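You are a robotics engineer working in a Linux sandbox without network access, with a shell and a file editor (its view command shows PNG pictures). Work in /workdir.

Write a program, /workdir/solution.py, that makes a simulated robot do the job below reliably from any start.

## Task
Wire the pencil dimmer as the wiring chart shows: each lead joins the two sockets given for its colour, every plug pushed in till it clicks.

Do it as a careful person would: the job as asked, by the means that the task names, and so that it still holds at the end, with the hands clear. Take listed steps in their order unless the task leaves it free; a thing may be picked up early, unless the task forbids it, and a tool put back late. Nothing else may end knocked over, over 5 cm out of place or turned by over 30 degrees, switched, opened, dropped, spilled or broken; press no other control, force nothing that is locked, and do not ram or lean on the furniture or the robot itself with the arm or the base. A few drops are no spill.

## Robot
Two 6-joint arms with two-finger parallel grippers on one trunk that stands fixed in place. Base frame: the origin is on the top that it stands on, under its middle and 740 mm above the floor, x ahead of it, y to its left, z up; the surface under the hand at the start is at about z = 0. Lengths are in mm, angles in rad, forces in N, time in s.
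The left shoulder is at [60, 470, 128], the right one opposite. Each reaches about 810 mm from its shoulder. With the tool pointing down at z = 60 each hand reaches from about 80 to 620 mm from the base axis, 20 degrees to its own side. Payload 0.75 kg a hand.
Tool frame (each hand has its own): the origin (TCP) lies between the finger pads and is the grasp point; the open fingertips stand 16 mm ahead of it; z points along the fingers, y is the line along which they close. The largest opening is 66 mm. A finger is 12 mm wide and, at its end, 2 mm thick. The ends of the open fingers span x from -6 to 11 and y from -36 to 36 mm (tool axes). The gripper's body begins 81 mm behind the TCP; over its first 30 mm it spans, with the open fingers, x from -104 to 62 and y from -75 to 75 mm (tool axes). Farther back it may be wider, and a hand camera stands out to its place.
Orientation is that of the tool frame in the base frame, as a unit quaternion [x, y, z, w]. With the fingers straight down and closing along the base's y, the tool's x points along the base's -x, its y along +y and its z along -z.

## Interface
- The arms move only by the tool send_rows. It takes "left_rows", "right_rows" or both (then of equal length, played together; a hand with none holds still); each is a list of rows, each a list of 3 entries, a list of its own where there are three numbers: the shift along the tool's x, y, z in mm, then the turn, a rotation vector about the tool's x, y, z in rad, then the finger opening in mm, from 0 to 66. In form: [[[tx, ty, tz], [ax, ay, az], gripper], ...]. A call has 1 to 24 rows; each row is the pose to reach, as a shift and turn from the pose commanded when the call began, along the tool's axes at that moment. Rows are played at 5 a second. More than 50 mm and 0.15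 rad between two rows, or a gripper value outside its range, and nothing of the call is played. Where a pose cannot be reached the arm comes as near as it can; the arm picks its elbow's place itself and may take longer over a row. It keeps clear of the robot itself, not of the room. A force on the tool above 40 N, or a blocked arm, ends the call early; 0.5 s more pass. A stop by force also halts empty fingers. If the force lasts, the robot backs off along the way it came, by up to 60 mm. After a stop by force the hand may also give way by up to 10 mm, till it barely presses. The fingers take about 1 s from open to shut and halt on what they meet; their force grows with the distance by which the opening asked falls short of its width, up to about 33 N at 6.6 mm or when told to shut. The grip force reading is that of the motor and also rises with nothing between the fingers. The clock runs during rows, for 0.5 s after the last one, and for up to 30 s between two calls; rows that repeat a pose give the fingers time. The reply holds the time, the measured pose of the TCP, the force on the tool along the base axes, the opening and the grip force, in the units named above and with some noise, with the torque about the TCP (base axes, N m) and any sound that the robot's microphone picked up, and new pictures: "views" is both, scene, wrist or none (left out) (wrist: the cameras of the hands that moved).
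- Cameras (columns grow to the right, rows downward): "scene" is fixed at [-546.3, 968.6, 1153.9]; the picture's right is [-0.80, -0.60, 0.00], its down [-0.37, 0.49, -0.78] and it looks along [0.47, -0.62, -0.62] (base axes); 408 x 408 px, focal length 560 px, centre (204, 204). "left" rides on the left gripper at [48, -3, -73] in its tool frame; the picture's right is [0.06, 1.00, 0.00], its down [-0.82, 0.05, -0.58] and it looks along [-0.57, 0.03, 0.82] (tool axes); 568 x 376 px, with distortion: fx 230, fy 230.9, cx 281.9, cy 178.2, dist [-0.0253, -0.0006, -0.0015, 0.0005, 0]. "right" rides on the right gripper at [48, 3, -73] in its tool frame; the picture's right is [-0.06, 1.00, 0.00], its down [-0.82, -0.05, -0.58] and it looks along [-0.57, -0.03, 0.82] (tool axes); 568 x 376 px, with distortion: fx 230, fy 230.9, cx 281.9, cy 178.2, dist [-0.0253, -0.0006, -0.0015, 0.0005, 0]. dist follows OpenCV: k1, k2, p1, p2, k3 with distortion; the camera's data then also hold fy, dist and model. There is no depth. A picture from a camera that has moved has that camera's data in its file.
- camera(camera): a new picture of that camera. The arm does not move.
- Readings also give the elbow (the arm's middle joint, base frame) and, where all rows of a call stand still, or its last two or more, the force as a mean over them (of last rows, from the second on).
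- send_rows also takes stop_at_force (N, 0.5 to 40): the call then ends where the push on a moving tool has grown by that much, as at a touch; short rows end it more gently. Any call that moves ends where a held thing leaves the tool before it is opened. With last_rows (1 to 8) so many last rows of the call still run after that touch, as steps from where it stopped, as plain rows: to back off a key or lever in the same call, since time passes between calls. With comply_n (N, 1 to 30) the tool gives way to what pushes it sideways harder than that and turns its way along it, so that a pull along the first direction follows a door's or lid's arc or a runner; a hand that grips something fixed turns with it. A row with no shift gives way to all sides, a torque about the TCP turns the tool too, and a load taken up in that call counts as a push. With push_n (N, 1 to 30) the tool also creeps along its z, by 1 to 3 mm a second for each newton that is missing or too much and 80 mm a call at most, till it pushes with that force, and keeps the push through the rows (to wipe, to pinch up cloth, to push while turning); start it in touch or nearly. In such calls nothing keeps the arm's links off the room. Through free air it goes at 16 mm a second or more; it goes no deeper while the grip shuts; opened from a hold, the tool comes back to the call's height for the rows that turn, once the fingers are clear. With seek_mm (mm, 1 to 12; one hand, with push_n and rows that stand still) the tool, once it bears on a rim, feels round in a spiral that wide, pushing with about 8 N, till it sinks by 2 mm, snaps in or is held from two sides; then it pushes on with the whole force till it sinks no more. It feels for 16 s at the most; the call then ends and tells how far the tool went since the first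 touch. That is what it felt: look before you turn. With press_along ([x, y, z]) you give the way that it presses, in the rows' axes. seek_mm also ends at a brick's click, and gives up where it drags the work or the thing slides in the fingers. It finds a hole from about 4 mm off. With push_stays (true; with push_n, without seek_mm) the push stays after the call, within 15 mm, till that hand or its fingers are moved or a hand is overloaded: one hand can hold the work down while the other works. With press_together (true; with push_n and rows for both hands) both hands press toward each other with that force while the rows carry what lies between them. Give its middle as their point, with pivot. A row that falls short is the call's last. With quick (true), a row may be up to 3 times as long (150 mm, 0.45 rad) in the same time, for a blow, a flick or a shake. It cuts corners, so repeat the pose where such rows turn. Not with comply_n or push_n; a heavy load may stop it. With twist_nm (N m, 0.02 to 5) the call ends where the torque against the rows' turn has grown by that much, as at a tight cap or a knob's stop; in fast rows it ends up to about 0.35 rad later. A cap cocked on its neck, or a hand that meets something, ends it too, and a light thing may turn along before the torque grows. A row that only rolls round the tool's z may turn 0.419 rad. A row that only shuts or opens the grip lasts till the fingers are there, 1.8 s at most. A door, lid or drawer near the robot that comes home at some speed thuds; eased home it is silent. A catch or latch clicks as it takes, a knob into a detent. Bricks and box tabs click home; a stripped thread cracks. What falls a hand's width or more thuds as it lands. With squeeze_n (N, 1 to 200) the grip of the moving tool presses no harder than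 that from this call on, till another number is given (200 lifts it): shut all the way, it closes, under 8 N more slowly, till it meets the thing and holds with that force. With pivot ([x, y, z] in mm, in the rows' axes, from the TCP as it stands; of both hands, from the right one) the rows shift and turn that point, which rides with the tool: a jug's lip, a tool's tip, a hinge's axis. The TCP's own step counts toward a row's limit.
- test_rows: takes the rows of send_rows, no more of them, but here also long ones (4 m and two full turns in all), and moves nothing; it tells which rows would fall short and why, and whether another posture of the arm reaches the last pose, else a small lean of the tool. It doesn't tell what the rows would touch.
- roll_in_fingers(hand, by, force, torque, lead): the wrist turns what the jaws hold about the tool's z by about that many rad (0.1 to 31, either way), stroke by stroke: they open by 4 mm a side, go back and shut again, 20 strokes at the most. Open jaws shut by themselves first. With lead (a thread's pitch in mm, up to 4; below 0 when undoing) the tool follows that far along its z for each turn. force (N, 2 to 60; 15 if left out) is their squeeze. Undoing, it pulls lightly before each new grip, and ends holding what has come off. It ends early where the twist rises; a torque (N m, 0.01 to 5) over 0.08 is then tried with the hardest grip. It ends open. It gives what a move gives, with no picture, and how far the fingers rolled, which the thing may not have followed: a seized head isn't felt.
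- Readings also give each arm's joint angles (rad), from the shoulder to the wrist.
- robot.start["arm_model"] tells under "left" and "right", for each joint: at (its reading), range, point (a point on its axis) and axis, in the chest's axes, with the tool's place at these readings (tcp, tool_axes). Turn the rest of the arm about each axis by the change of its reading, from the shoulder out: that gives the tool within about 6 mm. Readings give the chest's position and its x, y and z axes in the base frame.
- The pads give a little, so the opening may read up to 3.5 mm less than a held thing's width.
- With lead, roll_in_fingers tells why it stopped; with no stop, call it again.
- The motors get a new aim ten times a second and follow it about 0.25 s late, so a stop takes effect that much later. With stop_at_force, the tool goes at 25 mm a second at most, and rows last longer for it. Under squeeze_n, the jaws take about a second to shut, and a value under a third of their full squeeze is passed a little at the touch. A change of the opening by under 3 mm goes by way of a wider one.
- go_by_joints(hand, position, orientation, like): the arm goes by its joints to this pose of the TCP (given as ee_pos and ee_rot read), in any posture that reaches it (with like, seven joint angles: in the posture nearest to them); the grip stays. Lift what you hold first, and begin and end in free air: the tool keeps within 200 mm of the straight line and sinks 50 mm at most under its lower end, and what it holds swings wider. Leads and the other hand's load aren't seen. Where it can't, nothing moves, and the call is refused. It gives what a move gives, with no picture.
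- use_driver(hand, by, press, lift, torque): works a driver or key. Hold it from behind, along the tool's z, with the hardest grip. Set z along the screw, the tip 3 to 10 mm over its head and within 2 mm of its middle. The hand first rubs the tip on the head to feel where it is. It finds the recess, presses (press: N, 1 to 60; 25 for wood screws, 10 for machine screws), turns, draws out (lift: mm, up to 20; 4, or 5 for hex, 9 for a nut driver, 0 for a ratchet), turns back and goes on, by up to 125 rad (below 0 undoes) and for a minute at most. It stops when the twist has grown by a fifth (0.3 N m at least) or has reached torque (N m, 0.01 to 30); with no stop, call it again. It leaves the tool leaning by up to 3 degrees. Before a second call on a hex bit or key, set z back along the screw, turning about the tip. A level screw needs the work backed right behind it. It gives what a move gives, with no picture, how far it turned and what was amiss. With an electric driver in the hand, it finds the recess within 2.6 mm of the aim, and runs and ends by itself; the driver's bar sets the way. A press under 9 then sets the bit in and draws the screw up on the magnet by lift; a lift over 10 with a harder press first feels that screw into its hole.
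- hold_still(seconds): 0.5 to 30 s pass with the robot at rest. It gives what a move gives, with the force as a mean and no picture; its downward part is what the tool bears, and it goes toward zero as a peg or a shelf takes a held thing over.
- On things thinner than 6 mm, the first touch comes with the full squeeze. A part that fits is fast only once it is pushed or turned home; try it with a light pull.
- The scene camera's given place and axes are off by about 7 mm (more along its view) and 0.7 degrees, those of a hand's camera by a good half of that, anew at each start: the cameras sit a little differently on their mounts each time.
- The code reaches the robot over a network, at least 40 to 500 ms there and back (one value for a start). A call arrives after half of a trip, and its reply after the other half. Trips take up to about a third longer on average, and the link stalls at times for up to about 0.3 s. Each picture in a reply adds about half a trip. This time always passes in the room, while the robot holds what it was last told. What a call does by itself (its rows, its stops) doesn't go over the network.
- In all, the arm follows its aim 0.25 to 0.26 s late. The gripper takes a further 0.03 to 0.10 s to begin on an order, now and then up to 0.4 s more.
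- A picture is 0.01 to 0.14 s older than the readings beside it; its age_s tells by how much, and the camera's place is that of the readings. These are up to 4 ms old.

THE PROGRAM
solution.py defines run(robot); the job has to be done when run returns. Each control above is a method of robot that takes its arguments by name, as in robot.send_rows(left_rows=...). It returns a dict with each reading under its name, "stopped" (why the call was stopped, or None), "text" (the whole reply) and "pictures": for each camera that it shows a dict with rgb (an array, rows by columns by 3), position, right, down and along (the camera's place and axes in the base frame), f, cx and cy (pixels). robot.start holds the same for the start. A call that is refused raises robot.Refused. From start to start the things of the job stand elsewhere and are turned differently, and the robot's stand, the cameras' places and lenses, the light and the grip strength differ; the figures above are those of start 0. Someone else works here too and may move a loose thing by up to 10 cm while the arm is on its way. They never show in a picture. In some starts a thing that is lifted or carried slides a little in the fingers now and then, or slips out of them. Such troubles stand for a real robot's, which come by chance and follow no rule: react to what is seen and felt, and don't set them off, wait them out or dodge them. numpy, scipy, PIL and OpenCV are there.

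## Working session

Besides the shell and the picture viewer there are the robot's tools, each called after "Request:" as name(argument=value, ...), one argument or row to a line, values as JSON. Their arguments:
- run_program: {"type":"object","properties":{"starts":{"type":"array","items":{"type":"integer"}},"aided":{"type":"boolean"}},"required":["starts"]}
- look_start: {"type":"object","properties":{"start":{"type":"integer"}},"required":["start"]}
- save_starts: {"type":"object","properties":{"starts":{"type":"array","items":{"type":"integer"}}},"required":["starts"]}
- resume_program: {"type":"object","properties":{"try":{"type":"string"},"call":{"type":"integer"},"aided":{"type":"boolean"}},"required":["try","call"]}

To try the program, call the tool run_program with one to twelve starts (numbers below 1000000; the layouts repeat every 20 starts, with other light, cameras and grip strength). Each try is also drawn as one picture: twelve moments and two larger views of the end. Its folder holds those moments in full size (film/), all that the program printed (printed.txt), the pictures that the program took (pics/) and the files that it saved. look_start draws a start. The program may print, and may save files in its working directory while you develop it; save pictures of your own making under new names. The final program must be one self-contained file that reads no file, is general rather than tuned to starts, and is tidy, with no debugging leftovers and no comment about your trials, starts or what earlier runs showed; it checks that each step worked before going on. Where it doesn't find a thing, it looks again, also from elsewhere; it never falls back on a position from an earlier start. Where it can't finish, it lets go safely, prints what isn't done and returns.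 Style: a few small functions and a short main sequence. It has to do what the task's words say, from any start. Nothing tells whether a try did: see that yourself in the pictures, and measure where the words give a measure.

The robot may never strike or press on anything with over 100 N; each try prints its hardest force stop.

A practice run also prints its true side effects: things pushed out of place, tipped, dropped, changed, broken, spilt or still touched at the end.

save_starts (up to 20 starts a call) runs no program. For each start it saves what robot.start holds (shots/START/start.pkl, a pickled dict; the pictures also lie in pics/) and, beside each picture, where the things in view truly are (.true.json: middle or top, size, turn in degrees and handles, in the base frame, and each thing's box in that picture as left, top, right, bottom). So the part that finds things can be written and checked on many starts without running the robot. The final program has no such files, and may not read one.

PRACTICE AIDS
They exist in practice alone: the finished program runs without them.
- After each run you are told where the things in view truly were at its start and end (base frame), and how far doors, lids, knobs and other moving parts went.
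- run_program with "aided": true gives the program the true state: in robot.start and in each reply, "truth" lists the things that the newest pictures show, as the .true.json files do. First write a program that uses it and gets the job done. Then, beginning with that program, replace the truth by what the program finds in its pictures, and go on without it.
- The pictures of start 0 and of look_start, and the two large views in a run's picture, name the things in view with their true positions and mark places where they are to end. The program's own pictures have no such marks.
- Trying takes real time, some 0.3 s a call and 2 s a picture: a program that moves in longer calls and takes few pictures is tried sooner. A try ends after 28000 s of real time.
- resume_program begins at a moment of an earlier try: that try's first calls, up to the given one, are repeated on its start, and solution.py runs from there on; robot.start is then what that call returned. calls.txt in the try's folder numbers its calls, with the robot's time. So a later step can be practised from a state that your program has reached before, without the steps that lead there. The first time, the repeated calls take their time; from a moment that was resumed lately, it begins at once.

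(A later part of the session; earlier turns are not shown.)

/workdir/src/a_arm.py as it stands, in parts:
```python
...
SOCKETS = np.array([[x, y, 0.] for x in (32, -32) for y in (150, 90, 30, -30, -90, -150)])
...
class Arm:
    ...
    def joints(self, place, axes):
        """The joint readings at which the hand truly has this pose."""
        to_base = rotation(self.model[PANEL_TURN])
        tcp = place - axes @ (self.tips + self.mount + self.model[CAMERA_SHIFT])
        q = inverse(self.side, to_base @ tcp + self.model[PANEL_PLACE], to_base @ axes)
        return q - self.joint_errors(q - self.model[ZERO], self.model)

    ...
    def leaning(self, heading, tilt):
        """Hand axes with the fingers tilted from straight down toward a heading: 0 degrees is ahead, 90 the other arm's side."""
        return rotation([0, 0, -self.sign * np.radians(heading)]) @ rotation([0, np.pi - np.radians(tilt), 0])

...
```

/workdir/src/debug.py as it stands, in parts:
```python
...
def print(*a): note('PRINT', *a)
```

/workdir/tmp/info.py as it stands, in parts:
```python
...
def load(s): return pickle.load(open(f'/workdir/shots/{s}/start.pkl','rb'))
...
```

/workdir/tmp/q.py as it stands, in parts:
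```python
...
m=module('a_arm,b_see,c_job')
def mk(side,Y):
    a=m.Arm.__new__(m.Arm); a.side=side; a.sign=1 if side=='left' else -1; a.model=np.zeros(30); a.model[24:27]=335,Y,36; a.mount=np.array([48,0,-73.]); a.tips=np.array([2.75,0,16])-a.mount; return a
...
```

```bash
cd /workdir && cat src/c_job.py; cat src/debug.py
```

```text
# ---------------------------------------------------------------- room for the hands

# Blocks: middle x and y, half sizes, top. Table, board and panel; the panel's parts and the bins beside the board.
FLOORS = [(0, 0, 900, 900, -36), (0, 0, 150, 410, -24), (0, 0, 120, 180, 0)]
PARTS = [(-78, 120, 12, 18, 16), (-78, 0, 8, 50, 15), (-78, -120, 4, 26, 12), (78, 0, 18, 150, 30),
         (0, 600, 200, 187, 45), (0, -600, 200, 187, 45)]
HAND = np.array([[x, side * y, z] for side in (1, -1) for x, y, z in (
    (0, 15, -6), (11, 0, -25), (11, 23, -25), (-16, 23, -25), (16, 0, -50), (16, 17, -50), (16, 33, -50), (-27, 33, -50),
    (22, 0, -78), (22, 20, -78), (22, 36, -78), (-39, 36, -78), (15, 25, -97), (15, 50, -97), (15, 75, -97), (15, 75, -135),
    (-42, 0, -97), (-42, 40, -97), (-42, 75, -97), (-42, 75, -135), (40, 12, -86), (56, 12, -86), (59, 12, -108),
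    (35, 25, -140), (35, 25, -180), (35, 25, -230), (-35, 25, -230), (-75, 21, -100), (-107, 0, -112), (-107, 21, -112))], float)


def floor_under(place):
    return max(top for x, y, dx, dy, top in FLOORS if abs(place[0] - x) < dx and abs(place[1] - y) < dy)


def clearance(arm, place, axes, seated):
    """The least distance of a hand in this pose from the kit, the seated plugs, the chart and the robot's mast."""
    points = place + HAND @ axes.T
    mast = (*-arm.model[PANEL_PLACE][:2], 30, 30, 900)
    blocks = np.array([*FLOORS, *PARTS, mast, *((*SOCKETS[s, :2], 6, 6, 56) for s in seated)])[:, None]
    from_blocks = np.maximum((abs(points[:, :2] - blocks[..., :2]) - blocks[..., 2:4]).max(2), points[:, 2] - blocks[..., 4])
    from_chart = (CHART_FOOT - points[:, 0]) * np.cos(CHART_LEAN) + points[:, 2] * np.sin(CHART_LEAN)
    return min(from_blocks.min(), from_chart.min() - 5)


def grasp_axes(axis, below, angle):
    """Hand axes with the fingers at an angle (degrees) to a plug, the camera on the side `below`."""
    below, angle = unit(below - axis * (below @ axis)), np.radians(angle)
    x, z = np.sin(angle) * axis + np.cos(angle) * below, np.cos(angle) * axis - np.sin(angle) * below
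    return np.column_stack([x, np.cross(z, x), z])


# ---------------------------------------------------------------- the job

BY_WIRE, WIRE_HOLD = 'by its wire', 65.
NARROW, WIDE = 28., 66.
PLAIN = .5


def grip_angle(arm):
    _, axis = arm.held
    return np.degrees(np.arctan2(axis[0], axis[2]))


def serves(arm, socket):
    return arm.sign * SOCKETS[socket, 1] > 0


class Job:
    """One hand lifts a lead by a plug, the other takes the end that hangs down, then the plugs go in one by one."""

    def __init__(self, robot):
        self.robot, self.arms = robot, (Arm(robot, 'left'), Arm(robot, 'right'))
        self.seated, self.survey, self.misses = set(), [], []

    def other(self, arm):
        return self.arms[arm is self.arms[0]]

    def calibrate(self):
        for arm in self.arms:
            self.other(arm).park()
            arm.calibrate()
        arm.park()
        self.hanging_place = np.array([-110, -arm.model[PANEL_PLACE][1], 330])

    def read_wiring(self):
        for place, arm in itertools.product(([100, 130, 175], [60, 100, 190], [110, 60, 160]), self.arms):
            arm.go_near(np.array(place), arm.leaning(20, 52))
            wiring = read_chart(arm.look())
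            arm.park()
            if wiring:
                return wiring
        raise Setback('the chart cannot be read')

    def look_around(self):
        self.survey = []
        for arm in self.arms:
            for x, y, tilt in ((40, 250, 15), (-10, 150, 15), (-65, 260, 15), (-100, 140, 10), (-130, 260, 0), (-160, 130, -5)):
                arm.go_near(np.array([x, arm.sign * y, 175]), arm.leaning(0, tilt))
                self.survey.append(arm.look())
            arm.park()

    def look_at(self, arm, target, heading, tilt):
        axes = arm.leaning(heading, tilt)
        place = target - 85 * axes[:, 2]
        while clearance(arm, place, axes, self.seated) < 30 and place[2] < 150:
            place = place + 10 * UP
        arm.go_near(place, axes)
        return arm.look()

    def plan_pick(self, middle, axis, sockets):
        """Merit, arm, place and axes of the best grip on a lying plug; a flat grip can go into a socket as it is."""
        plans = []
        for arm, angle, flip in itertools.product(self.arms, (48, 54, 75, 90, 110), (1, -1)):
            axes = grasp_axes(axis, UP, angle) * [flip, flip, 1]
            place = middle - 3 * axis
            place[2] = max(place[2] - 4, floor_under(place) + 4.5)
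            room = min(clearance(arm, place, axes, self.seated), 7, 50 * min(slack(arm.joints(place + z * UP, axes)) for z in (0, 90)))
            usable = angle < 60 and flip == 1 and any(serves(arm, s) for s in sockets)
            plans.append((room + 2 * usable - abs(angle - (48 if usable else 90)) / 50 + arm.sign * middle[1] / 500, arm, place, axes))
        return max(plans, key=lambda plan: plan[0])

    def pick_up(self, colour, sockets):
        if not self.survey:
            self.look_around()
        plugs = []
        for _ in range(2):
            plugs.append(find_plug(self.survey, colour, np.array([-50, 0, 0]), [220, 440, 33], np.zeros(3), [1, 1, .25],
                                   self.misses + [plug[0] for plug in plugs], 2))
        middle, axis, score = max(plugs, key=lambda p: self.plan_pick(*p[:2], sockets)[0] + 30 * min(p[2], .85 * plugs[0][2]) - p[0][0] / 100)
        if score < .2:
            self.misses = []
            raise Setback(f'no {colour} plug is in sight')
        self.misses = [*self.misses[-1:], middle]
        arm = self.plan_pick(middle, axis, sockets)[1]
        arm.go_near(np.r_[min(middle[0], 20), middle[1], 140], arm.leaning(80, 20))
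        views = [self.look_at(arm, middle, heading, 20) for heading in (80, -20)]
        middle, axis, score = find_plug(views, colour, middle, 18, np.zeros(3), [1, 1, .3])
        merit, chosen, place, axes = self.plan_pick(middle, axis, sockets)
        if score < PLAIN or merit < -3:
            raise Setback(f'no {colour} plug can be gripped there')
        if chosen is not arm:
            arm.rise(140)
            arm.park()
            arm = chosen
        arm.opening = NARROW
        arm.go_near(np.r_[min(place[0], 20), place[1], 130], axes)
        arm.go(place + 45 * UP, axes)
        if find_plug([arm.look()], colour, middle, 5, axis, .05)[2] < PLAIN:
            raise Setback(f'the {colour} plug has moved')
        for height in (22, 10, 3, 0):
            arm.nudge(place + height * UP, axes, touching=height < 5)
        self.shut(arm, middle, axis)
        self.misses = []

    def shut(self, arm, middle, axis):
        arm.grip(0)
        place, axes = arm.hand()
        arm.held = (middle - place) @ axes * [1, 0, 1], unit(axis @ axes * [1, 0, 1])
        if not 8 < arm.width < 14:
            raise Setback('the fingers have missed the plug')

    def hang(self, arm):
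        """Lifts a lead clear of everything and returns where its free end should hang."""
        self.other(arm).rise(140)
        self.other(arm).park()
        arm.rise(130)
        x, y, z = arm.hand()[0]
        if z < 280:
            arm.go_near(np.array([min(x, 30), y, 320]), arm.leaning(70, 48))
        arm.go(self.hanging_place, arm.leaning(50, 48))
        return arm.hand()[0] + [28, 0, -230]

    def present(self, arm, socket):
        """Holds the plug that hangs from the gripped wire out to the other hand and returns its place."""
        arm.go(np.array([-100, SOCKETS[socket, 1] + 50 * arm.sign, 160]), arm.leaning(90, 66))
        return arm.hand()[0] - WIRE_HOLD * UP

    def sight(self, arm, colour, guess):
        """Middle and axis of a hanging plug, once it has been seen at the same place twice."""
        arm.opening = WIDE
        arm.go_near(guess - 130 * arm.leaning(50, 62)[:, 2], arm.leaning(50, 42))
        views, last = [self.look_at(arm, guess, 35, 42)], None
        for heading in (85, 40, 95, 30, 75, 35):
            views.append(self.look_at(arm, guess if last is None else last, heading, 42))
            middle, axis, score = find_plug(views[-2:], colour, guess + 10 * UP, [70, 70, 45], -UP, .4)
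            if score > PLAIN and last is not None and np.linalg.norm(middle - last) < 4:
                return views[-2:], middle, axis
            last = middle if score > PLAIN / 2 else None
        raise Setback(f'no {colour} plug hangs there')

    def take(self, arm, colour, guess, by_wire):
        """Grips a hanging plug, or the wire just above it."""
        views, middle, axis = self.sight(arm, colour, guess)

        def merit(axes):
            ease = min(slack(arm.joints(middle - way * axes[:, 2], axes)) for way in (0, 40))
            turn = np.linalg.norm(rotation_vector(axes.T @ arm.leaning(50, 52)))
            return min(clearance(arm, middle, axes, self.seated), 60 * ease, 15) - 10 * turn

        axes = max((grasp_axes(axis, -arm.leaning(heading, 90)[:, 2], 52) for heading in range(-40, 141, 10)), key=merit)
        back = np.cross(axes[:, 1], axis)
        arm.opening = 44.
        arm.go(middle + 30 * back - 5 * axis, axes)
        middle, axis, score = find_plug(views + [arm.look()], colour, middle, 4, axis, .05)
        axes = arm.leaning(50, 72) if by_wire else grasp_axes(axis, back, 52)
        place = middle - (WIRE_HOLD if by_wire else 6) * axis + 5 * axes[:, 2]
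        for way in (14, 3, 0):
            arm.nudge(place + way * back, axes)
        if by_wire:
            arm.grip(0)
            arm.held = BY_WIRE
        else:
            self.shut(arm, middle, axis)

    def move_both(self, poses):
        """Moves both hands together; one that is up high first steps aside."""
        for arm in self.arms:
            if arm.hand()[0][2] > 280:
                arm.go(self.hanging_place + [0, 130 * arm.sign, -90], arm.leaning(45, 48))
        swing({arm: arm.joints(*pose) for arm, pose in poses.items()})

    def let_go(self, arm):
        other = self.other(arm)
        if other.held and arm.held is not BY_WIRE:
            self.move_both({a: (self.hanging_place + [0, 85 * a.sign, -140], a.leaning(50, 50)) for a in self.arms})
            self.move_both({other: (self.hanging_place, other.leaning(50, 48)),
                            arm: (self.hanging_place + [10, 50 * arm.sign, -205], arm.leaning(50, 65))})
        arm.held = None
        arm.grip(NARROW)
        place, axes = arm.hand()
        arm.go_near(place - 70 * axes[:, 2], axes)

    def socket_pose(self, arm, socket, middle, axis):
        """The roomiest pose of a hand in which a plug, given in the hand's axes, stands upright with its tip on the socket."""
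        def pose(heading):
            axes = arm.leaning(heading, np.degrees(np.arctan2(axis[0], axis[2])))
            return SOCKETS[socket] - axes @ (middle + TO_TIP * axis), axes

        def merit(heading):
            place, axes = pose(heading)
            ease = min(slack(arm.joints(place + z * UP, axes)) for z in (-PIN_LENGTH, 60))
            return min(clearance(arm, place - PIN_LENGTH * UP, axes, self.seated - {socket}), 13, 40 * ease) - abs(heading - 30) / 25
        return pose(max(range(0, 91, 5), key=merit))

    def insert(self, arm, colour, socket):
        other = self.other(arm)
        place, axes = self.socket_pose(arm, socket, *arm.held)
        self.move_both({arm: (place + 85 * UP, axes), other: (SOCKETS[socket] + [-10, 130 * other.sign, 150], other.leaning(60, 50))})
        arm.go(place + 28 * UP, axes)
        view = arm.look()
        place, axes = arm.hand()
        middle, axis, score = find_plug([view], colour, place + axes @ arm.held[0], 10, axes @ arm.held[1], .05)
        if score < PLAIN:
            self.let_go(arm)
            raise Setback(f'the {colour} plug has shifted in the fingers')
        arm.held = (middle - place) @ axes, axis @ axes
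        if not self.usable(arm):
            return
        place, axes = self.socket_pose(arm, socket, *arm.held)
        arm.clicked = False
        self.push_home(arm, self.enter(arm, place, axes), axes)
        self.seated.add(socket)
        arm.held = None
        swing({arm: arm.q})
        arm.grip(NARROW)
        arm.go(place - 55 * axes[:, 2], axes)
        arm.go_near(place - 70 * axes[:, 2] + 70 * UP, axes)

    def enter(self, arm, place, axes):
        """Feels for the hole with light touches, each where it is then most likely, and returns the place at which the pin went in."""
        forth, aside = np.mgrid[-6:6.1:.5, -4:4.1:.5].reshape(2, -1, 1)
        spots = place + forth * np.cross(axes[:, 1], UP) + aside * axes[:, 1]
        odds = 1 / (5 + forth ** 2 + 2.5 * aside ** 2).ravel()
        for _ in range(8):
            spot = spots[odds.argmax()]
            for height in (16, 10, 6, 3):
                arm.nudge(spot + height * UP, axes, touching=height == 16)
            for depth, force in ((2, 0), (6, 2), (9, 3)):
                arm.press(spot - depth * UP, axes, force)
            reached = arm.hand()[0]
            if reached[2] < place[2] - 4:
                return np.r_[reached[:2], place[2]]
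            odds *= np.clip(np.linalg.norm((spots - reached)[:, :2], axis=1) / 2, .5, 1) ** 3
        raise Setback('the pin does not find the hole')

    def push_home(self, arm, place, axes):
        """Pushes until the plug clicks. A plug that jams half way is let go for a moment, so that it can straighten."""
        for forces in ((5, 9, 12, 15), (9, 13, 17), (9, 13, 17, 21)):
            for force in forces:
                arm.press(place - PIN_LENGTH * UP, axes, force)
                if arm.clicked:
                    return
            if arm.hand()[0][2] > place[2] - 9:
                break
            swing({arm: arm.q})
            arm.grip(18)
            arm.grip(0)
            place = np.r_[arm.hand()[0][:2], place[2]]
        self.pull_out(arm, place, axes)
        raise Setback('the plug does not click')

    def pull_out(self, arm, place, axes):
        for force in (5, 10, 14, 18, 22):
            arm.press(place - 5 * UP, axes, -force)
            if arm.hand()[0][2] > place[2] - 7:
                break

    def unplug(self, socket):
        """Takes a lead by its seated plug again, so that the loose end can be hung up."""
        arm = next(a for a in self.arms if serves(a, socket))
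        axis = np.array([np.sin(.87), 0, np.cos(.87)])
        place, axes = self.socket_pose(arm, socket, 6 * axis - 4 * UP, axis)
        self.other(arm).park()
        arm.opening = NARROW
        arm.go(place - 40 * axes[:, 2] + 80 * UP, axes)
        arm.go(place - 40 * axes[:, 2], axes)
        arm.look()
        for way in (25, 10, 2, 0):
            arm.nudge(place - PIN_LENGTH * UP - way * axes[:, 2], axes)
        self.shut(arm, SOCKETS[socket] + (TO_TIP - PIN_LENGTH) * UP, -UP)
        self.pull_out(arm, place, axes)
        self.seated.remove(socket)

    def usable(self, arm):
        return arm.held is not BY_WIRE and 30 < grip_angle(arm) < 61 and -4 < arm.held[0] @ arm.held[1] < 15

    def step(self, colour, sockets):
        """Does the next thing that a lead needs, going by what the hands hold."""
        empty = [s for s in sockets if s not in self.seated]
        holders = [arm for arm in self.arms if arm.held]
        ready = {arm: s for s in empty for arm in holders if serves(arm, s) and self.usable(arm)}
        spare = [arm for arm in holders if arm not in ready and (arm.held is not BY_WIRE or len(holders) > len(empty))]
        if not holders and len(empty) == 2:
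            self.pick_up(colour, sockets)
        elif not holders:
            self.unplug(*self.seated.intersection(sockets))
        elif len(holders) < len(empty):
            taker = self.other(holders[0])
            self.take(taker, colour, self.hang(holders[0]), not any(serves(taker, s) for s in sockets))
        elif spare:
            self.let_go(spare[0])
        elif ready:
            self.insert(*[(arm, colour, s) for arm, s in ready.items()][0])
        else:
            self.take(self.other(holders[0]), colour, self.present(holders[0], empty[0]), False)

    def recover(self):
        self.survey = []
        for arm in self.arms:
            if arm.held and not (.2 < arm.width < 6 if arm.held is BY_WIRE else 8 < arm.width < 14):
                arm.held = None
            if not arm.held:
                arm.grip(max(arm.opening, NARROW))
        for arm in self.arms:
            arm.rise(130)
            if not arm.held:
                arm.opening = WIDE
                arm.park()

    def wire(self, colour, sockets):
        for _ in range(25):
            try:
                self.step(colour, sockets)
            except Setback as setback:
                print(colour, setback)
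                self.recover()
            if self.seated.issuperset(sockets):
                break
        for arm in self.arms:
            arm.opening = WIDE
            arm.park()


def awkwardness(sockets):
    """Back row first, and last the leads at the panel's ends, which the hands have to pass over."""
    x, y, _ = SOCKETS[sockets].mean(0)
    return abs(y) > 100, -x, y


def run(robot):
    job = Job(robot)
    job.calibrate()
    wiring = job.read_wiring()
    for colour in sorted(wiring, key=lambda c: awkwardness(wiring[c])):
        job.wire(colour, wiring[colour])


# ================= development only
import pickle, base64, sys, time, traceback
np.set_printoptions(precision=1, suppress=True, linewidth=200)
cv2.setNumThreads(1)
ARMS, LAST, NCALL = {}, {}, [0]
def note(*a):
    with open('notes.txt', 'a') as f: f.write(' '.join(str(x) for x in a) + '\n')
def caller():
    f, out = sys._getframe(2), []
    while f and f.f_code.co_name != 'run':
        if f.f_code.co_name not in ('play', 'swing', '<lambda>', '<listcomp>', '_look', 'call', 'w', '_play'): out.append(f.f_code.co_name)
        f = f.f_back
    return '.'.join(out[::-1][-3:])
def snapshot(r, **kw):
    r = dict(r); r.pop('arm_model', None)
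    r['pictures'] = {c: {**p, 'rgb': cv2.imencode('.png', p['rgb'])[1]} for c, p in r.get('pictures', {}).items()}
    st = {s: {k: (tuple(v) if isinstance(v, tuple) else v) for k, v in a.__dict__.items() if k not in ('robot', 'other')} for s, a in ARMS.items()}
    with open('log.pkl', 'ab') as f: pickle.dump(dict(n=NCALL[0], r=r, state=st, **kw), f)
class Spy:
    def __init__(s, robot): s.robot, s.start, s.Refused = robot, robot.start, robot.Refused
    def __getattr__(s, name):
        def call(**kw):
            NCALL[0] += 1
            r = LAST['r'] = getattr(s.robot, name)(**kw)
            return r
        return call
_play0, _look0, _init0 = play, Arm.look, Arm.__init__
def play(paths, **kw):
    r = _play0(paths, **kw); tag = caller()
    extra = [l for l in r['text'].split('\n') if not l.startswith(('time_s', 'left_', 'right_', 'chest', 'left joints', 'right joints', 'stops so far'))]
    for a in paths:
        note(NCALL[0], tag, a.side[0].upper(), r['time_s'], a.hand()[0], 'lag', np.round((a.aim - a.q) * 1000).astype(int), 'F', np.round(r.get(a.side + '_mean force', r[a.side + '_force'])).astype(int), 'w', a.width, *extra)
    snapshot(r, tag=tag)
    return r
def _look(a, *k, **kw):
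    before = a.hand()[0]; v = _look0(a, *k, **kw); tag = caller()
    note(NCALL[0], tag, 'LOOK', a.side[0].upper(), 'moved', a.hand()[0] - before)
    v.n, v.truth = NCALL[0], LAST['r'].get('truth')
    snapshot(LAST['r'], tag=tag, side=a.side)
    return v
def _init(a, robot, side):
    if STATE: a.__dict__.update(pickle.loads(base64.b64decode(STATE))[side]); a.robot = robot
    else: _init0(a, robot, side)
    ARMS[side] = a
Arm.look, Arm.__init__ = _look, _init
if 'STATE' not in globals(): STATE = None
else:
    NCALL[0] = CALL0
    Arm.calibrate = lambda a: None
_run0 = run
def run(robot):
    t = time.process_time()
    try: _run0(Spy(robot))
    except Exception: note(traceback.format_exc()); print('EXC', traceback.format_exc()[-60:])
    note('cpu', time.process_time() - t)
def panel_of(truth):
    nom = {'red': (-98, 1), 'green': (0, 1), 'orange': (98, 1), 'yellow': (-98, -1), 'blue': (0, -1), 'black': (98, -1)}
    a, b = [], []
    for c, (x, s) in nom.items():
        P = [t['centre'] for t in truth if t['name'] == c + ' banana plug']
        if len(P) == 2: a.append(x + 241.4j * s); b.append(np.mean(P, 0) @ [1, 1j, 0])
    a, b = np.array(a), np.array(b); k = np.vdot(a - a.mean(), b - b.mean()); k /= abs(k); o = b.mean() - k * a.mean()
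    return np.array([o.real, o.imag, 36]), rotation([0, 0, np.angle(k)])
def true_plugs(truth, colour, panel):
    lead = [t for t in truth if t['name'] == colour + ' patch lead']
    out = []
    for t in truth:
        if t['name'] == colour + ' banana plug':
            c = np.array(t['centre']); ax = -UP
            if lead:
                k = np.array(lead[0]['corners']); d = abs(np.linalg.norm(k - c, axis=1) - 27)
                if d.min() < 3: ax = unit(c - k[d.argmin()])
            out.append(((c - panel[0]) @ panel[1], ax @ panel[1], t['tilt']))
    return out
if 'Job' in globals():
    _find0, _jinit0, _step0, _rec0, _chart0 = find_plug, Job.__init__, Job.step, Job.recover, read_chart
    PANEL, NREC = [None], [0]
    def find_plug(views, colour, *a):
        p, ax, s = _find0(views, colour, *a); o = ''
        for v in views[::-1]:
            T = true_plugs(v.truth, colour, PANEL[0]) if v.truth and PANEL[0] else []
            if T:
                ce, ta, tl = min(T, key=lambda x: np.linalg.norm(x[0] - p)); sd = unit(np.cross(ta, ce - views[-1].place)); B = np.array([np.cross(sd, ta), sd, ta])
                o = f'err {B @ (p - ce)} ang {np.degrees(B @ ax)[:2]}'
                if np.linalg.norm(p - ce) < 20: break
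        note('  FIND', [v.n for v in views][-3:], colour, '%.2f' % s, p, (ax * 100).round().astype(int), o)
        with open('finds.pkl', 'ab') as f: pickle.dump(dict(tag=caller(), views=[v.n for v in views], colour=colour, args=a, out=(p, ax, s), panel=PANEL[0]), f)
        return p, ax, s
    def read_chart(v):
        w = _chart0(v); note('CHART', w); return w
    def _jinit(j, robot):
        _jinit0(j, robot)
        if STATE: j.seated = set(SEATED)
        elif 'truth' in robot.start: PANEL[0] = panel_of(robot.start['truth'])
    def _step(j, colour, sockets):
        note('STEP', colour, sorted(j.seated), [(round(grip_angle(a)), a.held[0]) if isinstance(a.held, tuple) else a.held for a in j.arms])
        for a in j.arms:
            if isinstance(a.held, str): a.held = BY_WIRE
        try: _step0(j, colour, sockets)
        except Setback as e:
            note('SETBACK', e); NREC[0] += 1
            if NREC[0] > MAXREC: raise RuntimeError('too many')
            raise
    Job.__init__, Job.step = _jinit, _step
    MAXREC = 5
def print(*a): note('PRINT', *a)
```

```bash
cd /workdir && cat dev/fake.py; cat dev/ev.py; cat dev/sum.py; cat dev/logs.py; cat dev/mk2.py; cat tmp/q.py; ls dev runs
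```

```text
"""kinematic dry run: no pictures, ideal plugs"""
import sys; sys.path.insert(0,'/workdir/dev')
from logs import *
import traceback
np.set_printoptions(precision=2,suppress=True,linewidth=200)
from scipy.spatial import cKDTree
import functools
@functools.lru_cache
def dense(w):
    P=[]
    for z in np.arange(0,-97,-8):
        t=min(-z/78,1)
        for x in np.linspace(5+17*t,-5-34*t,5):
            for y in (w/2,w/2+2+20*t): P+=[(x,y,z),(x,-y,z)]
    def box(a,b): return np.stack(np.meshgrid(*[np.linspace(p,q,int(abs(q-p)/12)+2) for p,q in zip(a,b)]),-1).reshape(-1,3).tolist()
    return np.array(P+box((-42,-75,-97),(15,75,-135))+box((30,-21,-84),(60,21,-110))+box((-35,-25,-97),(35,25,-240))+box((-107,-21,-100),(-40,21,-125)))
for Y in (-45,-95,-145):
    m=module('a_arm,b_see,c_job'); T=[0]; worst={}
    def init(a,robot,side):
        a.robot=robot; a.side=side; a.sign=1 if side=='left' else -1; a.model=np.zeros(30); a.model[24:27]=335,Y,36; a.mount=np.array([48,0,-73.]); a.tips=np.array([2.75,0,16])-a.mount
        a.q=a.aim=m.inverse(side,np.array([335,a.sign*110,230.]),a.leaning(0,0)); a.opening=a.width=66; a.droop=np.zeros(6); a.held=None
    m.Arm.__init__=init; m.STICTION*=0; m.STIFFNESS*=1e6
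    def play(paths,**k):
        f=sys._getframe(1)
        while f.f_code.co_name in('swing','go','go_near','nudge','press','rise','move_both','look_at'): f=f.f_back
        tag=f'{f.f_code.co_name}:{f.f_lineno}'
        n=len(next(iter(paths.values()))); T[0]+=.8+.2*n
        for i in range(n):
            for a,p in paths.items(): a.q=a.aim=p[i]; a.width=max(a.opening,11); a.clicked=True
            P=[a.hand()[0]+dense(a.width)@a.hand()[1].T for a in job.arms]
            d=cKDTree(P[0]).query(P[1])[0].min()
            c=min(m.clearance(a,*a.hand(),job.seated-{CUR[0]}) for a in paths); s=min(m.slack(a.q) for a in paths)
            worst[tag]=np.minimum(worst.get(tag,[999]*3),[d,c,s])
        return {'stopped':None,'text':'snap'}
    m.play=play; m.Arm.look=lambda a,*k:0; CUR=[0]
    nom={'red':(-98,1),'green':(0,1),'orange':(98,1),'yellow':(-98,-1),'blue':(0,-1),'black':(98,-1)}
    def find(views,c,mid,reach,axis,sway,shun=(),w=3):
        if len(views)>3: return np.array([nom[c][0]+(21 if len(shun) else -21),241.4*nom[c][1],-18]),np.array([0.,-nom[c][1],0]),1
        return mid-(10*m.UP if np.size(reach)==3 else 0),(axis if np.any(axis) else np.array([0.,-nom[c][1],0])),1
    m.find_plug=find
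    sp=m.Job.socket_pose
    def sp2(j,a,s,*k):
        p,R=sp(j,a,s,*k); CUR[0]=s; H[s+1]=(round(-a.sign*np.degrees(np.arctan2(R[1,2],R[0,2]))),round(m.clearance(a,p-16*m.UP,R,j.seated-{s}))); return p,R
    m.Job.socket_pose=sp2; H={}
    m.Job.recover=lambda j:(traceback.print_exc(),sys.exit())
    job=m.Job(None)
    m.Arm.calibrate=lambda a:0; job.calibrate()
    W=dict(red=[0,6],yellow=[7,9],green=[8,10],blue=[5,11],orange=[2,4],black=[1,3]); m.read_chart=lambda v:W; job.read_wiring()
    for c in sorted(W,key=lambda c:m.awkwardness(W[c])): job.wire(c,W[c])
    print(Y,'time',T[0],H)
    for k,v in worst.items():
        if v[0]<40 or v[1]<11 or (v[1]<35 and k[:4] in ("take","pres","let_","look","read")) or v[2]<.2: print('  ',k,v)
"""ev.py RUNS tag : rerun the finds with the present code and compare with truth"""
import sys; sys.path.insert(0,'/workdir/dev')
from crops import *
np.set_printoptions(precision=1,suppress=True,linewidth=200)
def cases(m,runs,tag):
    for run in runs:
        L={e['n']:e for e in loadlog(run) if 'side' in e}
        for f in loadfinds(run):
            if f['tag'].endswith(tag):
                V=[view_of(L[n],m) for n in f['views']]
                T=[t for n in f['views'][::-1][:3] for t in m.true_plugs(L[n]['r'].get('truth') or [],f['colour'],f['panel']) if np.linalg.norm(t[0]-f['out'][0])<35]
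                yield run,f,V,(T[0] if T else None),L[f['views'][-1]]
def err(m,v,p,ax,T):
    ce,ta,tl=T; sd=m.unit(np.cross(ta,ce-v.place)); B=np.array([np.cross(sd,ta),sd,ta])
    return np.r_[B@(p-ce),np.degrees(B@ax)[:2],(B@(p+25*ax-ce-25*ta))[:2]]
if __name__=='__main__':
    m=module('a_arm,b_see,c_job,debug'); E=[]; ims=[]
    for run,f,V,T,e in cases(m,sys.argv[1].split(','),sys.argv[2]):
        a=list(f['args'])
        if len(sys.argv)>3: exec(sys.argv[3])
        p,ax,s=m._find0(V,f['colour'],*a); ims.append(crop(m,V[-1],p,ax,text=run+' %.2f'%s))
        if T: E.append(err(m,V[-1],p,ax,T)); print(run,f['views'][-3:],f['colour'],'%.2f'%s,E[-1],'tilt',T[2],'prior',err(m,V[-1],a[0],a[2],T)[[0,2,3,5]],'old %.2f'%f['out'][2])
        else: print(run,f['views'][-3:],f['colour'],'%.2f'%s,'vs old',err(m,V[-1],p,ax,(*f['out'][:2],0)))
    print('median',np.median(E,0),'mad',1.48*np.median(abs(E-np.median(E,0)),0)); grid(ims[:30],6)
"""sum.py RUN[:START] [from-to] : compact story"""
import sys,glob,re
run,_,st=sys.argv[1].partition(':')
for d in sorted(glob.glob(f'/workdir/runs/{int(run):03d}_start{st or "*"}')):
    out=[]; col=None; ne=npush=0; n=0
    for l in open(d+'/notes.txt'):
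        w=l.split()
        if not w: continue
        if w[0].isdigit(): n=w[0]
        if w[0]=='STEP':
            if w[1]!=col: col=w[1]; out.append(f'\n  {col}:')
            out.append(f'|{n}'); ne=npush=0
        elif w[0]=='FIND': out.append(re.search(r'\] \w+ (-?\d\.\d\d)',l)[1].replace('0.','.'))
        elif w[0]=='SETBACK': out.append('**'+' '.join(w[1:])[:46]+'**')
        elif w[0]=='CHART': out.append('chart '+('none' if w[1]=='None' else 'ok' if l.count("'red': [0, 6], 'orange': [2, 4], 'yellow': [7, 9], 'green': [8, 10], 'blue': [5, 11], 'black': [1, 3]") else 'WRONG'))
        elif w[0] in('PRINT','cpu','CHECK') and (w[0]!='PRINT' or w[1]!=col): out.append('\n  '+l.strip()[:200])
        elif 'enter.press' in l: ne+=1
        elif 'push_home.press' in l: npush+=1
        if 'heard' in l: out.append(f'e{ne//3}p{npush} '*('snap' in l)+l[l.index('heard')+7:].strip()[:30].upper())
    print(d.split('/')[-1],' '.join(out))
import sys,pickle,cv2,numpy as np,glob,types
def rundir(run):
    a,_,b=str(run).partition(':')
    return glob.glob(f'/workdir/runs/{int(a):03d}_start{b or "*"}')[0]
def loadlog(run):
    out=[]
    with open(rundir(run)+'/log.pkl','rb') as f:
        while True:
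            try: out.append(pickle.load(f))
            except EOFError: return out
def module(files):
    m=types.ModuleType('m'); exec(compile(''.join(open(f'/workdir/src/{f}.py').read() for f in files.split(',')),'m','exec'),m.__dict__); return m
def arm_of(e,m,side=None):
    a=m.Arm.__new__(m.Arm); a.__dict__.update(pickle.loads(pickle.dumps(e['state'][side or e['side']]))); return a
def pic_of(e):
    p=dict(e['r']['pictures'][e['side']]); p['rgb']=cv2.imdecode(p['rgb'],1); return p
def view_of(e,m):
    a=arm_of(e,m); v=a.view(pic_of(e),a.model); v.n=e['n']; v.free=a.past_fingers(v); return v
def grid(ims,cols,out='/workdir/tmp/v.png'):
    h=max(i.shape[0] for i in ims);w=max(i.shape[1] for i in ims)
    ims=[cv2.copyMakeBorder(i,0,h-i.shape[0],0,w-i.shape[1],0) for i in ims]
    while len(ims)%cols: ims.append(np.zeros_like(ims[0]))
    cv2.imwrite(out,np.vstack([np.hstack(ims[i:i+cols]) for i in range(0,len(ims),cols)])[...,::-1])
if __name__=='__main__':
    L=loadlog(sys.argv[1]); cols=int(sys.argv[2]); sc=float(sys.argv[3]); tags=sys.argv[4:]
    ims=[]
    for e in L:
        def hit(t):
            if '-' in t: a,b=map(int,t.split('-')); return a<=e['n']<=b
            return t==str(e['n']) or (not t.isdigit() and t in e['tag'])
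        if 'side' in e and (not tags or any(map(hit,tags))):
            im=cv2.resize(pic_of(e)['rgb'][::-1,::-1].copy(),None,fx=sc,fy=sc,interpolation=cv2.INTER_AREA)
            cv2.putText(im,f"{e['n']} {e['tag'][-24:]} {e['side'][0]}",(5,15),0,0.45,(0,255,255),1); ims.append(im)
    grid(ims,cols); print(len(ims))
"""mk2.py a.py,b.py [rundir call]"""
import sys,pickle,base64
sys.path.insert(0,'/workdir/dev')
from logs import *
src=''
for f in sys.argv[1].split(','):
    if f=='debug' and len(sys.argv)>2:
        e=[e for e in loadlog(sys.argv[2]) if e['n']<=int(sys.argv[3])][-1]
        src+=f"\nSTATE = {base64.b64encode(pickle.dumps(e['state']))!r}\nCALL0 = {sys.argv[3]}\n"
    src+=open(f'/workdir/src/{f}.py').read()
open('/workdir/solution.py','w').write(src)
compile(src,'s','exec')
import sys; sys.path.insert(0,'/workdir/dev')
from logs import *
np.set_printoptions(precision=2,suppress=True,linewidth=200)
m=module('a_arm,b_see,c_job')
def mk(side,Y):
    a=m.Arm.__new__(m.Arm); a.side=side; a.sign=1 if side=='left' else -1; a.model=np.zeros(30); a.model[24:27]=335,Y,36; a.mount=np.array([48,0,-73.]); a.tips=np.array([2.75,0,16])-a.mount; return a
if __name__=='__main__':
  for h,t in ((80,72),(70,72),(60,72),(60,66),(50,72),(90,66)):
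    print(h,t)
    for side,Y in (('right',-45),('right',-145),('left',-45),('left',-145)):
        a=mk(side,Y); q=a.joints(np.array([-100,-100*a.sign,160.]),a.leaning(h,t)); print('  ',side,Y,q,round(m.slack(q),2))
dev:
aid.py
base.py
cal1.py
cal2.py
col1.py
crops.py
e1.py
e2.py
e3.py
e4.py
e5.py
ev.py
fake.py
fin1.py
fin2.py
geo1.py
geo2.py
geo3.py
ins.py
lib.py
logs.py
mk.py
mk2.py
show.py
sum.py

runs:
002_start1
003_start0
004_start0
004_start17
004_start3
005_start0
006_start0
007_start0
008_start0
009_start0
010_start0
010_start13
010_start5
010_start6
011_start6
012_start6
013_start0
013_start13
013_start5
013_start6
014_start0
014_start13
014_start2
014_start5
014_start6
014_start7
```

```bash
cd /workdir && python3 dev/sum.py 14; ls runs/014_start7; cat dev/crops.py
```

```text
014_start0 chart ok 
  orange: |26 .64 .63 .72 .91 |65 .88 .90 .95 |83 1.28 e1p2 SNAP |100 1.11 e1p2 SNAP 
  black: |118 .68 .65 .61 **no black plug can be gripped there** |128 .63 .58 .62 **no black plug can be gripped there** |164 .64 .63 .61 **no black plug can be gripped there** |200 .58 .63 .62 **no black plug can be gripped there** |236 .62 .62 .61 **no black plug can be gripped there** |272 .64 .62 .51 **no black plug can be gripped there** 
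  PRINT EXC       ^^^^^^^^^^^^^^^^^^^^^^^^^^^^^^ 
  cpu 38.925813569
014_start13 chart none chart ok 
  orange: |29 .64 .64 .74 .88 |68 .89 .93 .98 |86 1.19 e1p4 SNAP |105 1.14 e1p1 SNAP 
  black: |122 .67 .64 .86 1.05 |135 .92 .96 1.04 |153 1.30 e2p2 SNAP |177 1.21 e1p2 SNAP 
  green: |195 .76 .71 .87 .96 |208 .85 .90 .96 |226 1.09 **the plug does not click** |264 .39 .74 .70 .80 |282 1.16 e1p2 SNAP |300 1.10 e1p3 SNAP 
  yellow: |319 .72 .70 .82 .94 **the fingers have missed the plug** |363 .68 .71 .81 .90 **the fingers have missed the plug** |407 .68 .71 .81 .91 **the fingers have missed the plug** |451 .69 .71 .81 .91 **the fingers have missed the plug** |495 .69 .69 .83 .87 **the fingers have missed the plug** 
  PRINT EXC       ^^^^^^^^^^^^^^^^^^^^^^^^^^^^^^ 
  cpu 53.717581754
014_start2 chart none chart ok 
  orange: |29 .66 .66 .74 .92 |68 .78 .80 .84 |86 1.28 e1p2 SNAP |103 1.05 e1p2 SNAP 
  black: |121 .70 .60 .62 **no black plug can be gripped there** |131 .64 .64 .64 **no black plug can be gripped there** |167 .62 .56 .60 **no black plug can be gripped there** |203 .60 .61 .59 **no black plug can be gripped there** |239 .62 .62 .58 **no black plug can be gripped there** |275 .62 .56 .55 .63 **the fingers have missed the plug** 
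  PRINT EXC       ^^^^^^^^^^^^^^^^^^^^^^^^^^^^^^ 
  cpu 38.028436505
014_start5 chart ok 
  orange: |26 .64 .62 .76 .92 |65 .71 .74 .81 |83 1.17 **the pin does not find the hole** |144 1.27 |147 |151 1.05 .96 .96 |166 1.17 e1p2 SNAP |183 1.13 e1p2 SNAP 
  black: |201 .63 .64 .64 **no black plug can be gripped there** |237 .64 .63 .62 **no black plug can be gripped there** |273 .61 .65 .61 **no black plug can be gripped there** |309 .63 .62 .62 **no black plug can be gripped there** |345 .63 .67 .61 **no black plug can be gripped there** 
  PRINT EXC       ^^^^^^^^^^^^^^^^^^^^^^^^^^^^^^ 
  cpu 37.692253564000005
014_start6 chart none chart ok 
  orange: |29 .63 .63 .75 .89 |68 .85 .84 .87 |86 1.31 e1p2 SNAP |103 1.12 **stopped in row 11 (right hand): the force on t** |110 .55 |113 |115 |129 POP .55 .54 .60 |146 THUD STOPPED IN ROW 12 (LEFT H THUD STOPPED IN ROW 12 (LEFT H **stopped in row 12 (left hand): the held thing ** |151 .63 .92 .88 .93 |169 1.30 e1p4 SNAP |188 1.16 e1p1 SNAP 
  black: |205 .65 .62 .63 **no black plug can be gripped there** |241 .63 .62 .63 **no black plug can be gripped there** |277 .63 .61 .63 **no black plug can be gripped there** |313 .63 .63 .64 **no black plug can be gripped there** 
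  PRINT EXC       ^^^^^^^^^^^^^^^^^^^^^^^^^^^^^^ 
  cpu 34.05873742
014_start7 chart none chart ok 
  orange: |29 .60 .60 .69 .79 |68 .92 .94 .98 |86 1.22 e1p2 SNAP |103 1.11 e2p2 SNAP 
  black: |128 .71 .62 .39 **no black plug can be gripped there** |138 .65 .65 .63 **no black plug can be gripped there** |174 .66 .64 .87 .91 |213 .75 .78 .81 |231 |236 .50 .72 .37 .47 .46 .53 **no black plug hangs there** |255 .57 .50 .49 .44 .25 .33 **no black plug hangs there** |274 .40 .57 .75 .87 |291 .63 |295 |299 .88 .84 .93 |314 1.29 e1p1 SNAP |330 1.40 e1p2 SNAP 
  green: |348 .73 .70 .83 .87 |387 .85 .96 1.01 |405 1.15 **the pin does not find the hole** |467 1.13 |470 |474 .76 .71 .77 |489 1.04 e1p2 SNAP |507 1.09 e1p1 SNAP 
  yellow: |524 .71 .69 .82 .93 **the fingers have missed the plug** 
  PRINT EXC       ^^^^^^^^^^^^^^^^^^^^^^^^^^^^^^ 
  cpu 49.592193643
calls.txt
film
film.png
finds.pkl
log.pkl
notes.txt
pics
printed.txt
solution.py
"""crops.py RUN:START[,..] tag  -> zoomed crops of the finds with overlay"""
import sys; sys.path.insert(0,'/workdir/dev')
from logs import *
def loadfinds(run):
    out=[]
    with open(rundir(run)+'/finds.pkl','rb') as f:
        while True:
            try: out.append(pickle.load(f))
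            except EOFError: return out
def crop(m,v,p,ax,size=280,half=38,marks=True,text=''):
    c=v.pixels(p); s=size/(2*half*230/max((p-v.place)@v.axes[:,2],30))
    M=np.array([[-s,0,size/2+s*c[0]],[0,-s,size/2+s*c[1]]])
    im=cv2.warpAffine(v.rgb,M,(size,size),flags=cv2.INTER_CUBIC); im=(255*(im/255)**.7).astype(np.uint8)
    sd=m.unit(np.cross(ax,p-v.place))
    if marks:
        for q in v.pixels(p+m.EDGES[:,:3]@np.array([ax,sd,np.cross(ax,sd)])): cv2.circle(im,tuple(int(round(x*8)) for x in M@[*q,1]),8,(255,0,255),-1,cv2.LINE_AA,3)
    cv2.putText(im,f'{v.n} {text}',(3,12),0,.4,(0,255,255),1)
    return im
if __name__=='__main__':
    m=module('a_arm,b_see,c_job'); ims=[]
    for run in sys.argv[1].split(','):
        L={e['n']:e for e in loadlog(run) if 'side' in e}
        for f in loadfinds(run):
            if f['tag'].endswith(sys.argv[2]) and (len(sys.argv)<4 or f['colour'] in sys.argv[3] or str(f['views'][-1]) in sys.argv[3].split(',')):
                for n in f['views'][-3:]: ims.append(crop(m,view_of(L[n],m),*f['out'][:2],text=run))
    grid(ims[:30],6); print(len(ims))
```

View /workdir/start0/pics/000_scene.png

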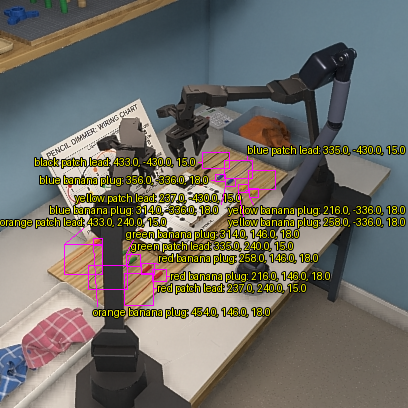

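```bash
cd /workdir && python3 -c "
import pickle
s=pickle.load(open('shots/0/start.pkl','rb'))
for j in s['arm_model']['left']['joints'] if 'joints' in s['arm_model']['left'] else s['arm_model']['left']: print(j)
"; grep -n "STEP" runs/014_start6/notes.txt | head -8; sed -n 108,122p runs/014_start6/notes.txt | cut -c1-200
```

```text
at
range
point
axis
slides
tcp
tool_axes
32:STEP orange [] [None, None]
76:STEP orange [] [(47, array([ 2.6, -0. ,  0.1])), None]
98:STEP orange [] [(47, array([ 2.6, -0. ,  0.1])), (52, array([ 4.4,  0. , -3.2]))]
118:STEP orange [2] [None, (52, array([ 4.4,  0. , -3.2]))]
130:STEP orange [2] [None, (54, array([ 3.4, -0.1, -2.3]))]
136:STEP orange [2] [None, (47, array([-6.3,  1.2, -2.3]))]
139:STEP orange [2] [None, None]
154:STEP orange [] [(50, array([ 1.4, -0. , -3.1])), None]
94 insert.enter.nudge L 151.4 [33.3 28.4 30. ] lag [  2  14  10   5  -5 -14] F [ 0 -3  4] w 10.9
95 insert.enter.press L 152.4 [33.8 28.9 24.9] lag [ -2  12  12   5  -8 -12] F [-1 -1  6] w 10.9
96 insert.enter.press L 153.4 [33.7 28.7 24.4] lag [ -1  23  16   3 -12 -15] F [-2  6 10] w 10.9
97 insert.enter.press L 154.5 [33.5 29.3 17. ] lag [  0  20  13 -10  -9   4] F [-1 -3  9] w 10.9
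98 insert.push_home.press L 155.5 [33.4 29.1 15.2] lag [  0  34  18  -8 -11 -14] F [-2  0 13] w 10.9
99 insert.push_home.press L 156.6 [33.5 29.4 11.2] lag [  0  41  21 -17  -4  -1] F [ 1 -6 14] w 10.9 heard: snap
100 _step.step.insert L 157.6 [33.5 29.3 11.3] lag [ 0  1 -2 -5  2  3] F [-1  4 -1] w 10.9
101 step.insert.grip L 158.8 [33.5 29.3 11.3] lag [ 0  1 -2 -5  2  3] F [0 4 0] w 27.7
102 step.insert.go L 160.0 [-1.1 49.7 46.1] lag [ -4 -32   9 -14   4   4] F [  6 -18  -5] w 27.7
103 insert.go_near.go L 161.5 [-12.3  58.3 120.2] lag [ -1 -28 -11 -18  -1  12] F [ 1 -1 -8] w 27.7
STEP orange [2] [None, (52, array([ 4.4,  0. , -3.2]))]
104 step.insert.move_both R 164.8 [ 37.8 -89.  118.7] lag [  4  15   8 -32  -6  33] F [1 1 6] w 11.3
104 step.insert.move_both L 164.8 [ 20.2  40.9 127.6] lag [  4 -26 -10 -10  -7  10] F [  4 -11  -2] w 27.7
105 step.insert.go R 166.4 [ 39.  -85.9  62.2] lag [ -4  11  12 -35  -7  27] F [1 0 4] w 11.3
106 _step.step.insert LOOK R moved [-0.4  0.3 -1.4]
```

```bash
cd /workdir && python3 -c "
import pickle
s=pickle.load(open('shots/0/start.pkl','rb'))
print(s['arm_model']['left']['range'])
"; sed -n 122,130p runs/014_start6/notes.txt | cut -c1-250
cat > tmp/w.py <<'E'
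from q import *
for Y in (-45,-95,-145):
  for side,socks in (('right',(3,4,5,9,10,11)),('left',(0,1,2,6,7,8))):
    a=mk(side,Y)
    for s in socks:
        out=[]
        for h in (0,15,30,45,60,75):
            q=a.joints(m.SOCKETS[s]+[0,0,15],a.leaning(h,50)); out.append('%5.2f/%4.2f/%4.2f'%(q[3],q[4],q[2]))
        print(Y,side[0],s+1,*out)
E
cd tmp && python3 w.py
```

```text
[[-3.05433, 3.05433], [-1.81514, 1.22173], [0.0, 0.0], [0.03491, 3.10669], [-3.05433, 3.05433], [-1.8326, 2.19911], [-3.05433, 3.05433]]
106 _step.step.insert LOOK R moved [-0.4  0.3 -1.4]
  FIND [106] orange 1.12 [ 35.1 -87.3  59.6] [  -2   -1 -100] err [ 1.3 -0.1  0.4] ang [-1.  -0.1]
107 insert.enter.nudge R 170.1 [  -4.9 -136.5    3.3] lag [0 0 0 0 0 0] F [1 2 2] w 10.9 stopped in row 11 (right hand): the force on the tool passed its limit at 41 N (the readings are from after the stop); the commanded pose is now the measured one
SETBACK stopped in row 11 (right hand): the force on the tool passed its limit at 41 N (the readings are from after the stop); the commanded pose is now the measured one
PRINT orange stopped in row 11 (right hand): the force on the tool passed its limit at 41 N (the readings are from after the stop); the commanded pose is now the measured one
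108 wire.recover.grip L 171.1 [ 20.8  40.6 132. ] lag [  4 -22  -7 -13  -6  10] F [-1  3 -2] w 27.7
109 wire.recover.park L 174.1 [-76.  441.9 162.2] lag [ 19 -24   1 -10   3  14] F [ 8 -8  4] w 65.9
110 rise.go_near.go R 175.8 [  -7.3 -137.2  119.2] lag [  0 -16 -16  -4   8   6] F [  2   0 -10] w 10.9
STEP orange [2] [None, (54, array([ 3.4, -0.1, -2.3]))]
-45 r 4 -1.12/0.93/1.78 -1.29/0.68/1.95 -1.55/0.42/2.07 -2.12/0.17/2.13  2.07/0.18/2.13  1.53/0.43/2.06
-45 r 5 -1.21/0.85/2.02 -1.44/0.61/2.17 -1.81/0.36/2.27 -2.82/0.17/2.31  2.01/0.28/2.29  1.54/0.53/2.21
-45 r 6 -1.33/0.78/2.24 -1.61/0.54/2.36 -2.14/0.31/2.44  2.81/0.21/2.46  1.87/0.40/2.42  1.48/0.64/2.32
-45 r 10 -1.08/1.02/1.86 -1.26/0.79/2.03 -1.51/0.54/2.16 -1.94/0.29/2.25  2.92/0.15/2.27  1.81/0.34/2.24
-45 r 11 -1.15/0.95/2.11 -1.37/0.73/2.26 -1.68/0.50/2.38 -2.31/0.27/2.44  2.54/0.23/2.45  1.77/0.45/2.40
-45 r 12 -1.24/0.89/2.33 -1.49/0.68/2.47 -1.88/0.44/2.57 -2.79/0.25/2.62  2.19/0.33/2.60  1.65/0.57/2.52
-45 l 1  1.16/0.89/1.91  1.37/0.64/2.06  1.67/0.39/2.17  2.47/0.16/2.22 -2.06/0.23/2.21 -1.55/0.48/2.14
-45 l 2  1.07/0.97/1.65  1.23/0.72/1.83  1.43/0.45/1.95  1.81/0.18/2.03 -2.01/0.13/2.03 -1.49/0.39/1.98
-45 l 3  0.99/1.07/1.34  1.10/0.80/1.55  1.22/0.52/1.71  1.32/0.24/1.80 -1.00/0.05/1.83 -1.30/0.33/1.78
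-45 l 7  1.12/0.98/1.99  1.31/0.76/2.15  1.59/0.52/2.27  2.12/0.28/2.35 -2.72/0.19/2.37 -1.81/0.39/2.32
-45 l 8  1.04/1.06/1.73  1.21/0.81/1.91  1.42/0.56/2.05  1.77/0.31/2.14  3.10/0.11/2.18 -1.79/0.30/2.15
-45 l 9  0.98/1.15/1.42  1.10/0.88/1.64  1.25/0.62/1.80  1.45/0.34/1.91  1.98/0.07/1.96 -1.58/0.22/1.94
-95 r 4 -1.20/0.86/1.99 -1.42/0.62/2.13 -1.76/0.37/2.24 -2.70/0.16/2.28  2.03/0.27/2.26  1.55/0.51/2.18
-95 r 5 -1.31/0.79/2.20 -1.58/0.55/2.33 -2.08/0.32/2.42  2.91/0.20/2.44  1.89/0.38/2.40  1.49/0.62/2.30
-95 r 6 -1.44/0.71/2.40 -1.79/0.48/2.51 -2.55/0.26/2.57  2.36/0.29/2.56  1.71/0.52/2.49  1.39/0.75/2.38
-95 r 10 -1.14/0.96/2.07 -1.35/0.74/2.22 -1.65/0.50/2.34 -2.24/0.27/2.41  2.60/0.22/2.42  1.79/0.43/2.37
-95 r 11 -1.22/0.90/2.29 -1.47/0.69/2.43 -1.84/0.45/2.54 -2.69/0.25/2.59  2.25/0.32/2.58  1.67/0.55/2.50
-95 r 12 -1.31/0.84/2.50 -1.59/0.63/2.63 -2.09/0.38/2.71  2.90/0.25/2.74  1.90/0.45/2.69  1.50/0.70/2.59
-95 l 1  1.09/0.96/1.69  1.25/0.70/1.87  1.47/0.44/1.99  1.91/0.18/2.06 -2.04/0.14/2.07 -1.50/0.40/2.01
-95 l 2  1.00/1.06/1.39  1.12/0.78/1.60  1.25/0.51/1.75  1.39/0.23/1.84 -1.34/0.06/1.86 -1.34/0.34/1.82
-95 l 3  0.92/1.19/1.00  1.00/0.88/1.28  1.07/0.60/1.47  1.04/0.32/1.59  0.02/0.12/1.62 -1.03/0.31/1.59
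-95 l 7  1.06/1.04/1.77  1.22/0.80/1.95  1.45/0.56/2.09  1.82/0.30/2.18 -3.09/0.13/2.21 -1.80/0.31/2.18
-95 l 8  0.99/1.13/1.48  1.12/0.87/1.69  1.28/0.61/1.85  1.50/0.34/1.95  2.24/0.07/2.00 -1.63/0.23/1.98
-95 l 9  0.93/1.24/1.10  1.02/0.96/1.37  1.12/0.68/1.57  1.21/0.40/1.70  1.04/0.12/1.76 -1.18/0.19/1.75
-145 r 4 -1.29/0.80/2.17 -1.55/0.57/2.30 -2.02/0.33/2.39  3.01/0.19/2.41  1.92/0.36/2.38  1.51/0.60/2.28
-145 r 5 -1.41/0.72/2.37 -1.75/0.49/2.48 -2.45/0.27/2.54  2.44/0.27/2.54  1.75/0.49/2.48  1.41/0.73/2.37
-145 r 6 -1.57/0.63/2.54 -2.03/0.39/2.63  3.11/0.24/2.66  2.00/0.40/2.63  1.55/0.64/2.54  1.28/0.86/2.40
-145 r 10 -1.21/0.91/2.26 -1.45/0.70/2.40 -1.81/0.46/2.51 -2.61/0.25/2.56  2.31/0.30/2.55  1.69/0.53/2.48
-145 r 11 -1.30/0.85/2.46 -1.57/0.64/2.59 -2.04/0.39/2.68  3.04/0.24/2.71  1.96/0.43/2.68  1.53/0.67/2.58
-145 r 12 -1.39/0.79/2.66 -1.71/0.55/2.77 -2.46/0.27/2.83  2.19/0.33/2.82  1.62/0.61/2.75  1.33/0.83/2.63
-145 l 1  1.02/1.04/1.45  1.14/0.77/1.65  1.29/0.50/1.80  1.46/0.22/1.88 -1.60/0.06/1.90 -1.38/0.35/1.85
-145 l 2  0.94/1.16/1.08  1.02/0.87/1.34  1.10/0.58/1.52  1.09/0.30/1.63 -0.06/0.10/1.67 -1.09/0.31/1.63
-145 l 3  0.85/1.44/0.24  0.90/1.00/0.92  0.92/0.69/1.18  0.83/0.42/1.33  0.18/0.23/1.39 -0.73/0.34/1.36
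-145 l 7  1.00/1.11/1.53  1.14/0.86/1.73  1.31/0.60/1.89  1.55/0.33/1.99  2.47/0.08/2.04 -1.68/0.24/2.01
-145 l 8  0.94/1.22/1.17  1.03/0.94/1.43  1.15/0.66/1.62  1.26/0.38/1.74  1.17/0.10/1.80 -1.27/0.19/1.79
-145 l 9  0.88/1.41/0.60  0.93/1.06/1.04  0.99/0.76/1.29  1.00/0.47/1.45  0.68/0.21/1.53 -0.69/0.21/1.53
```

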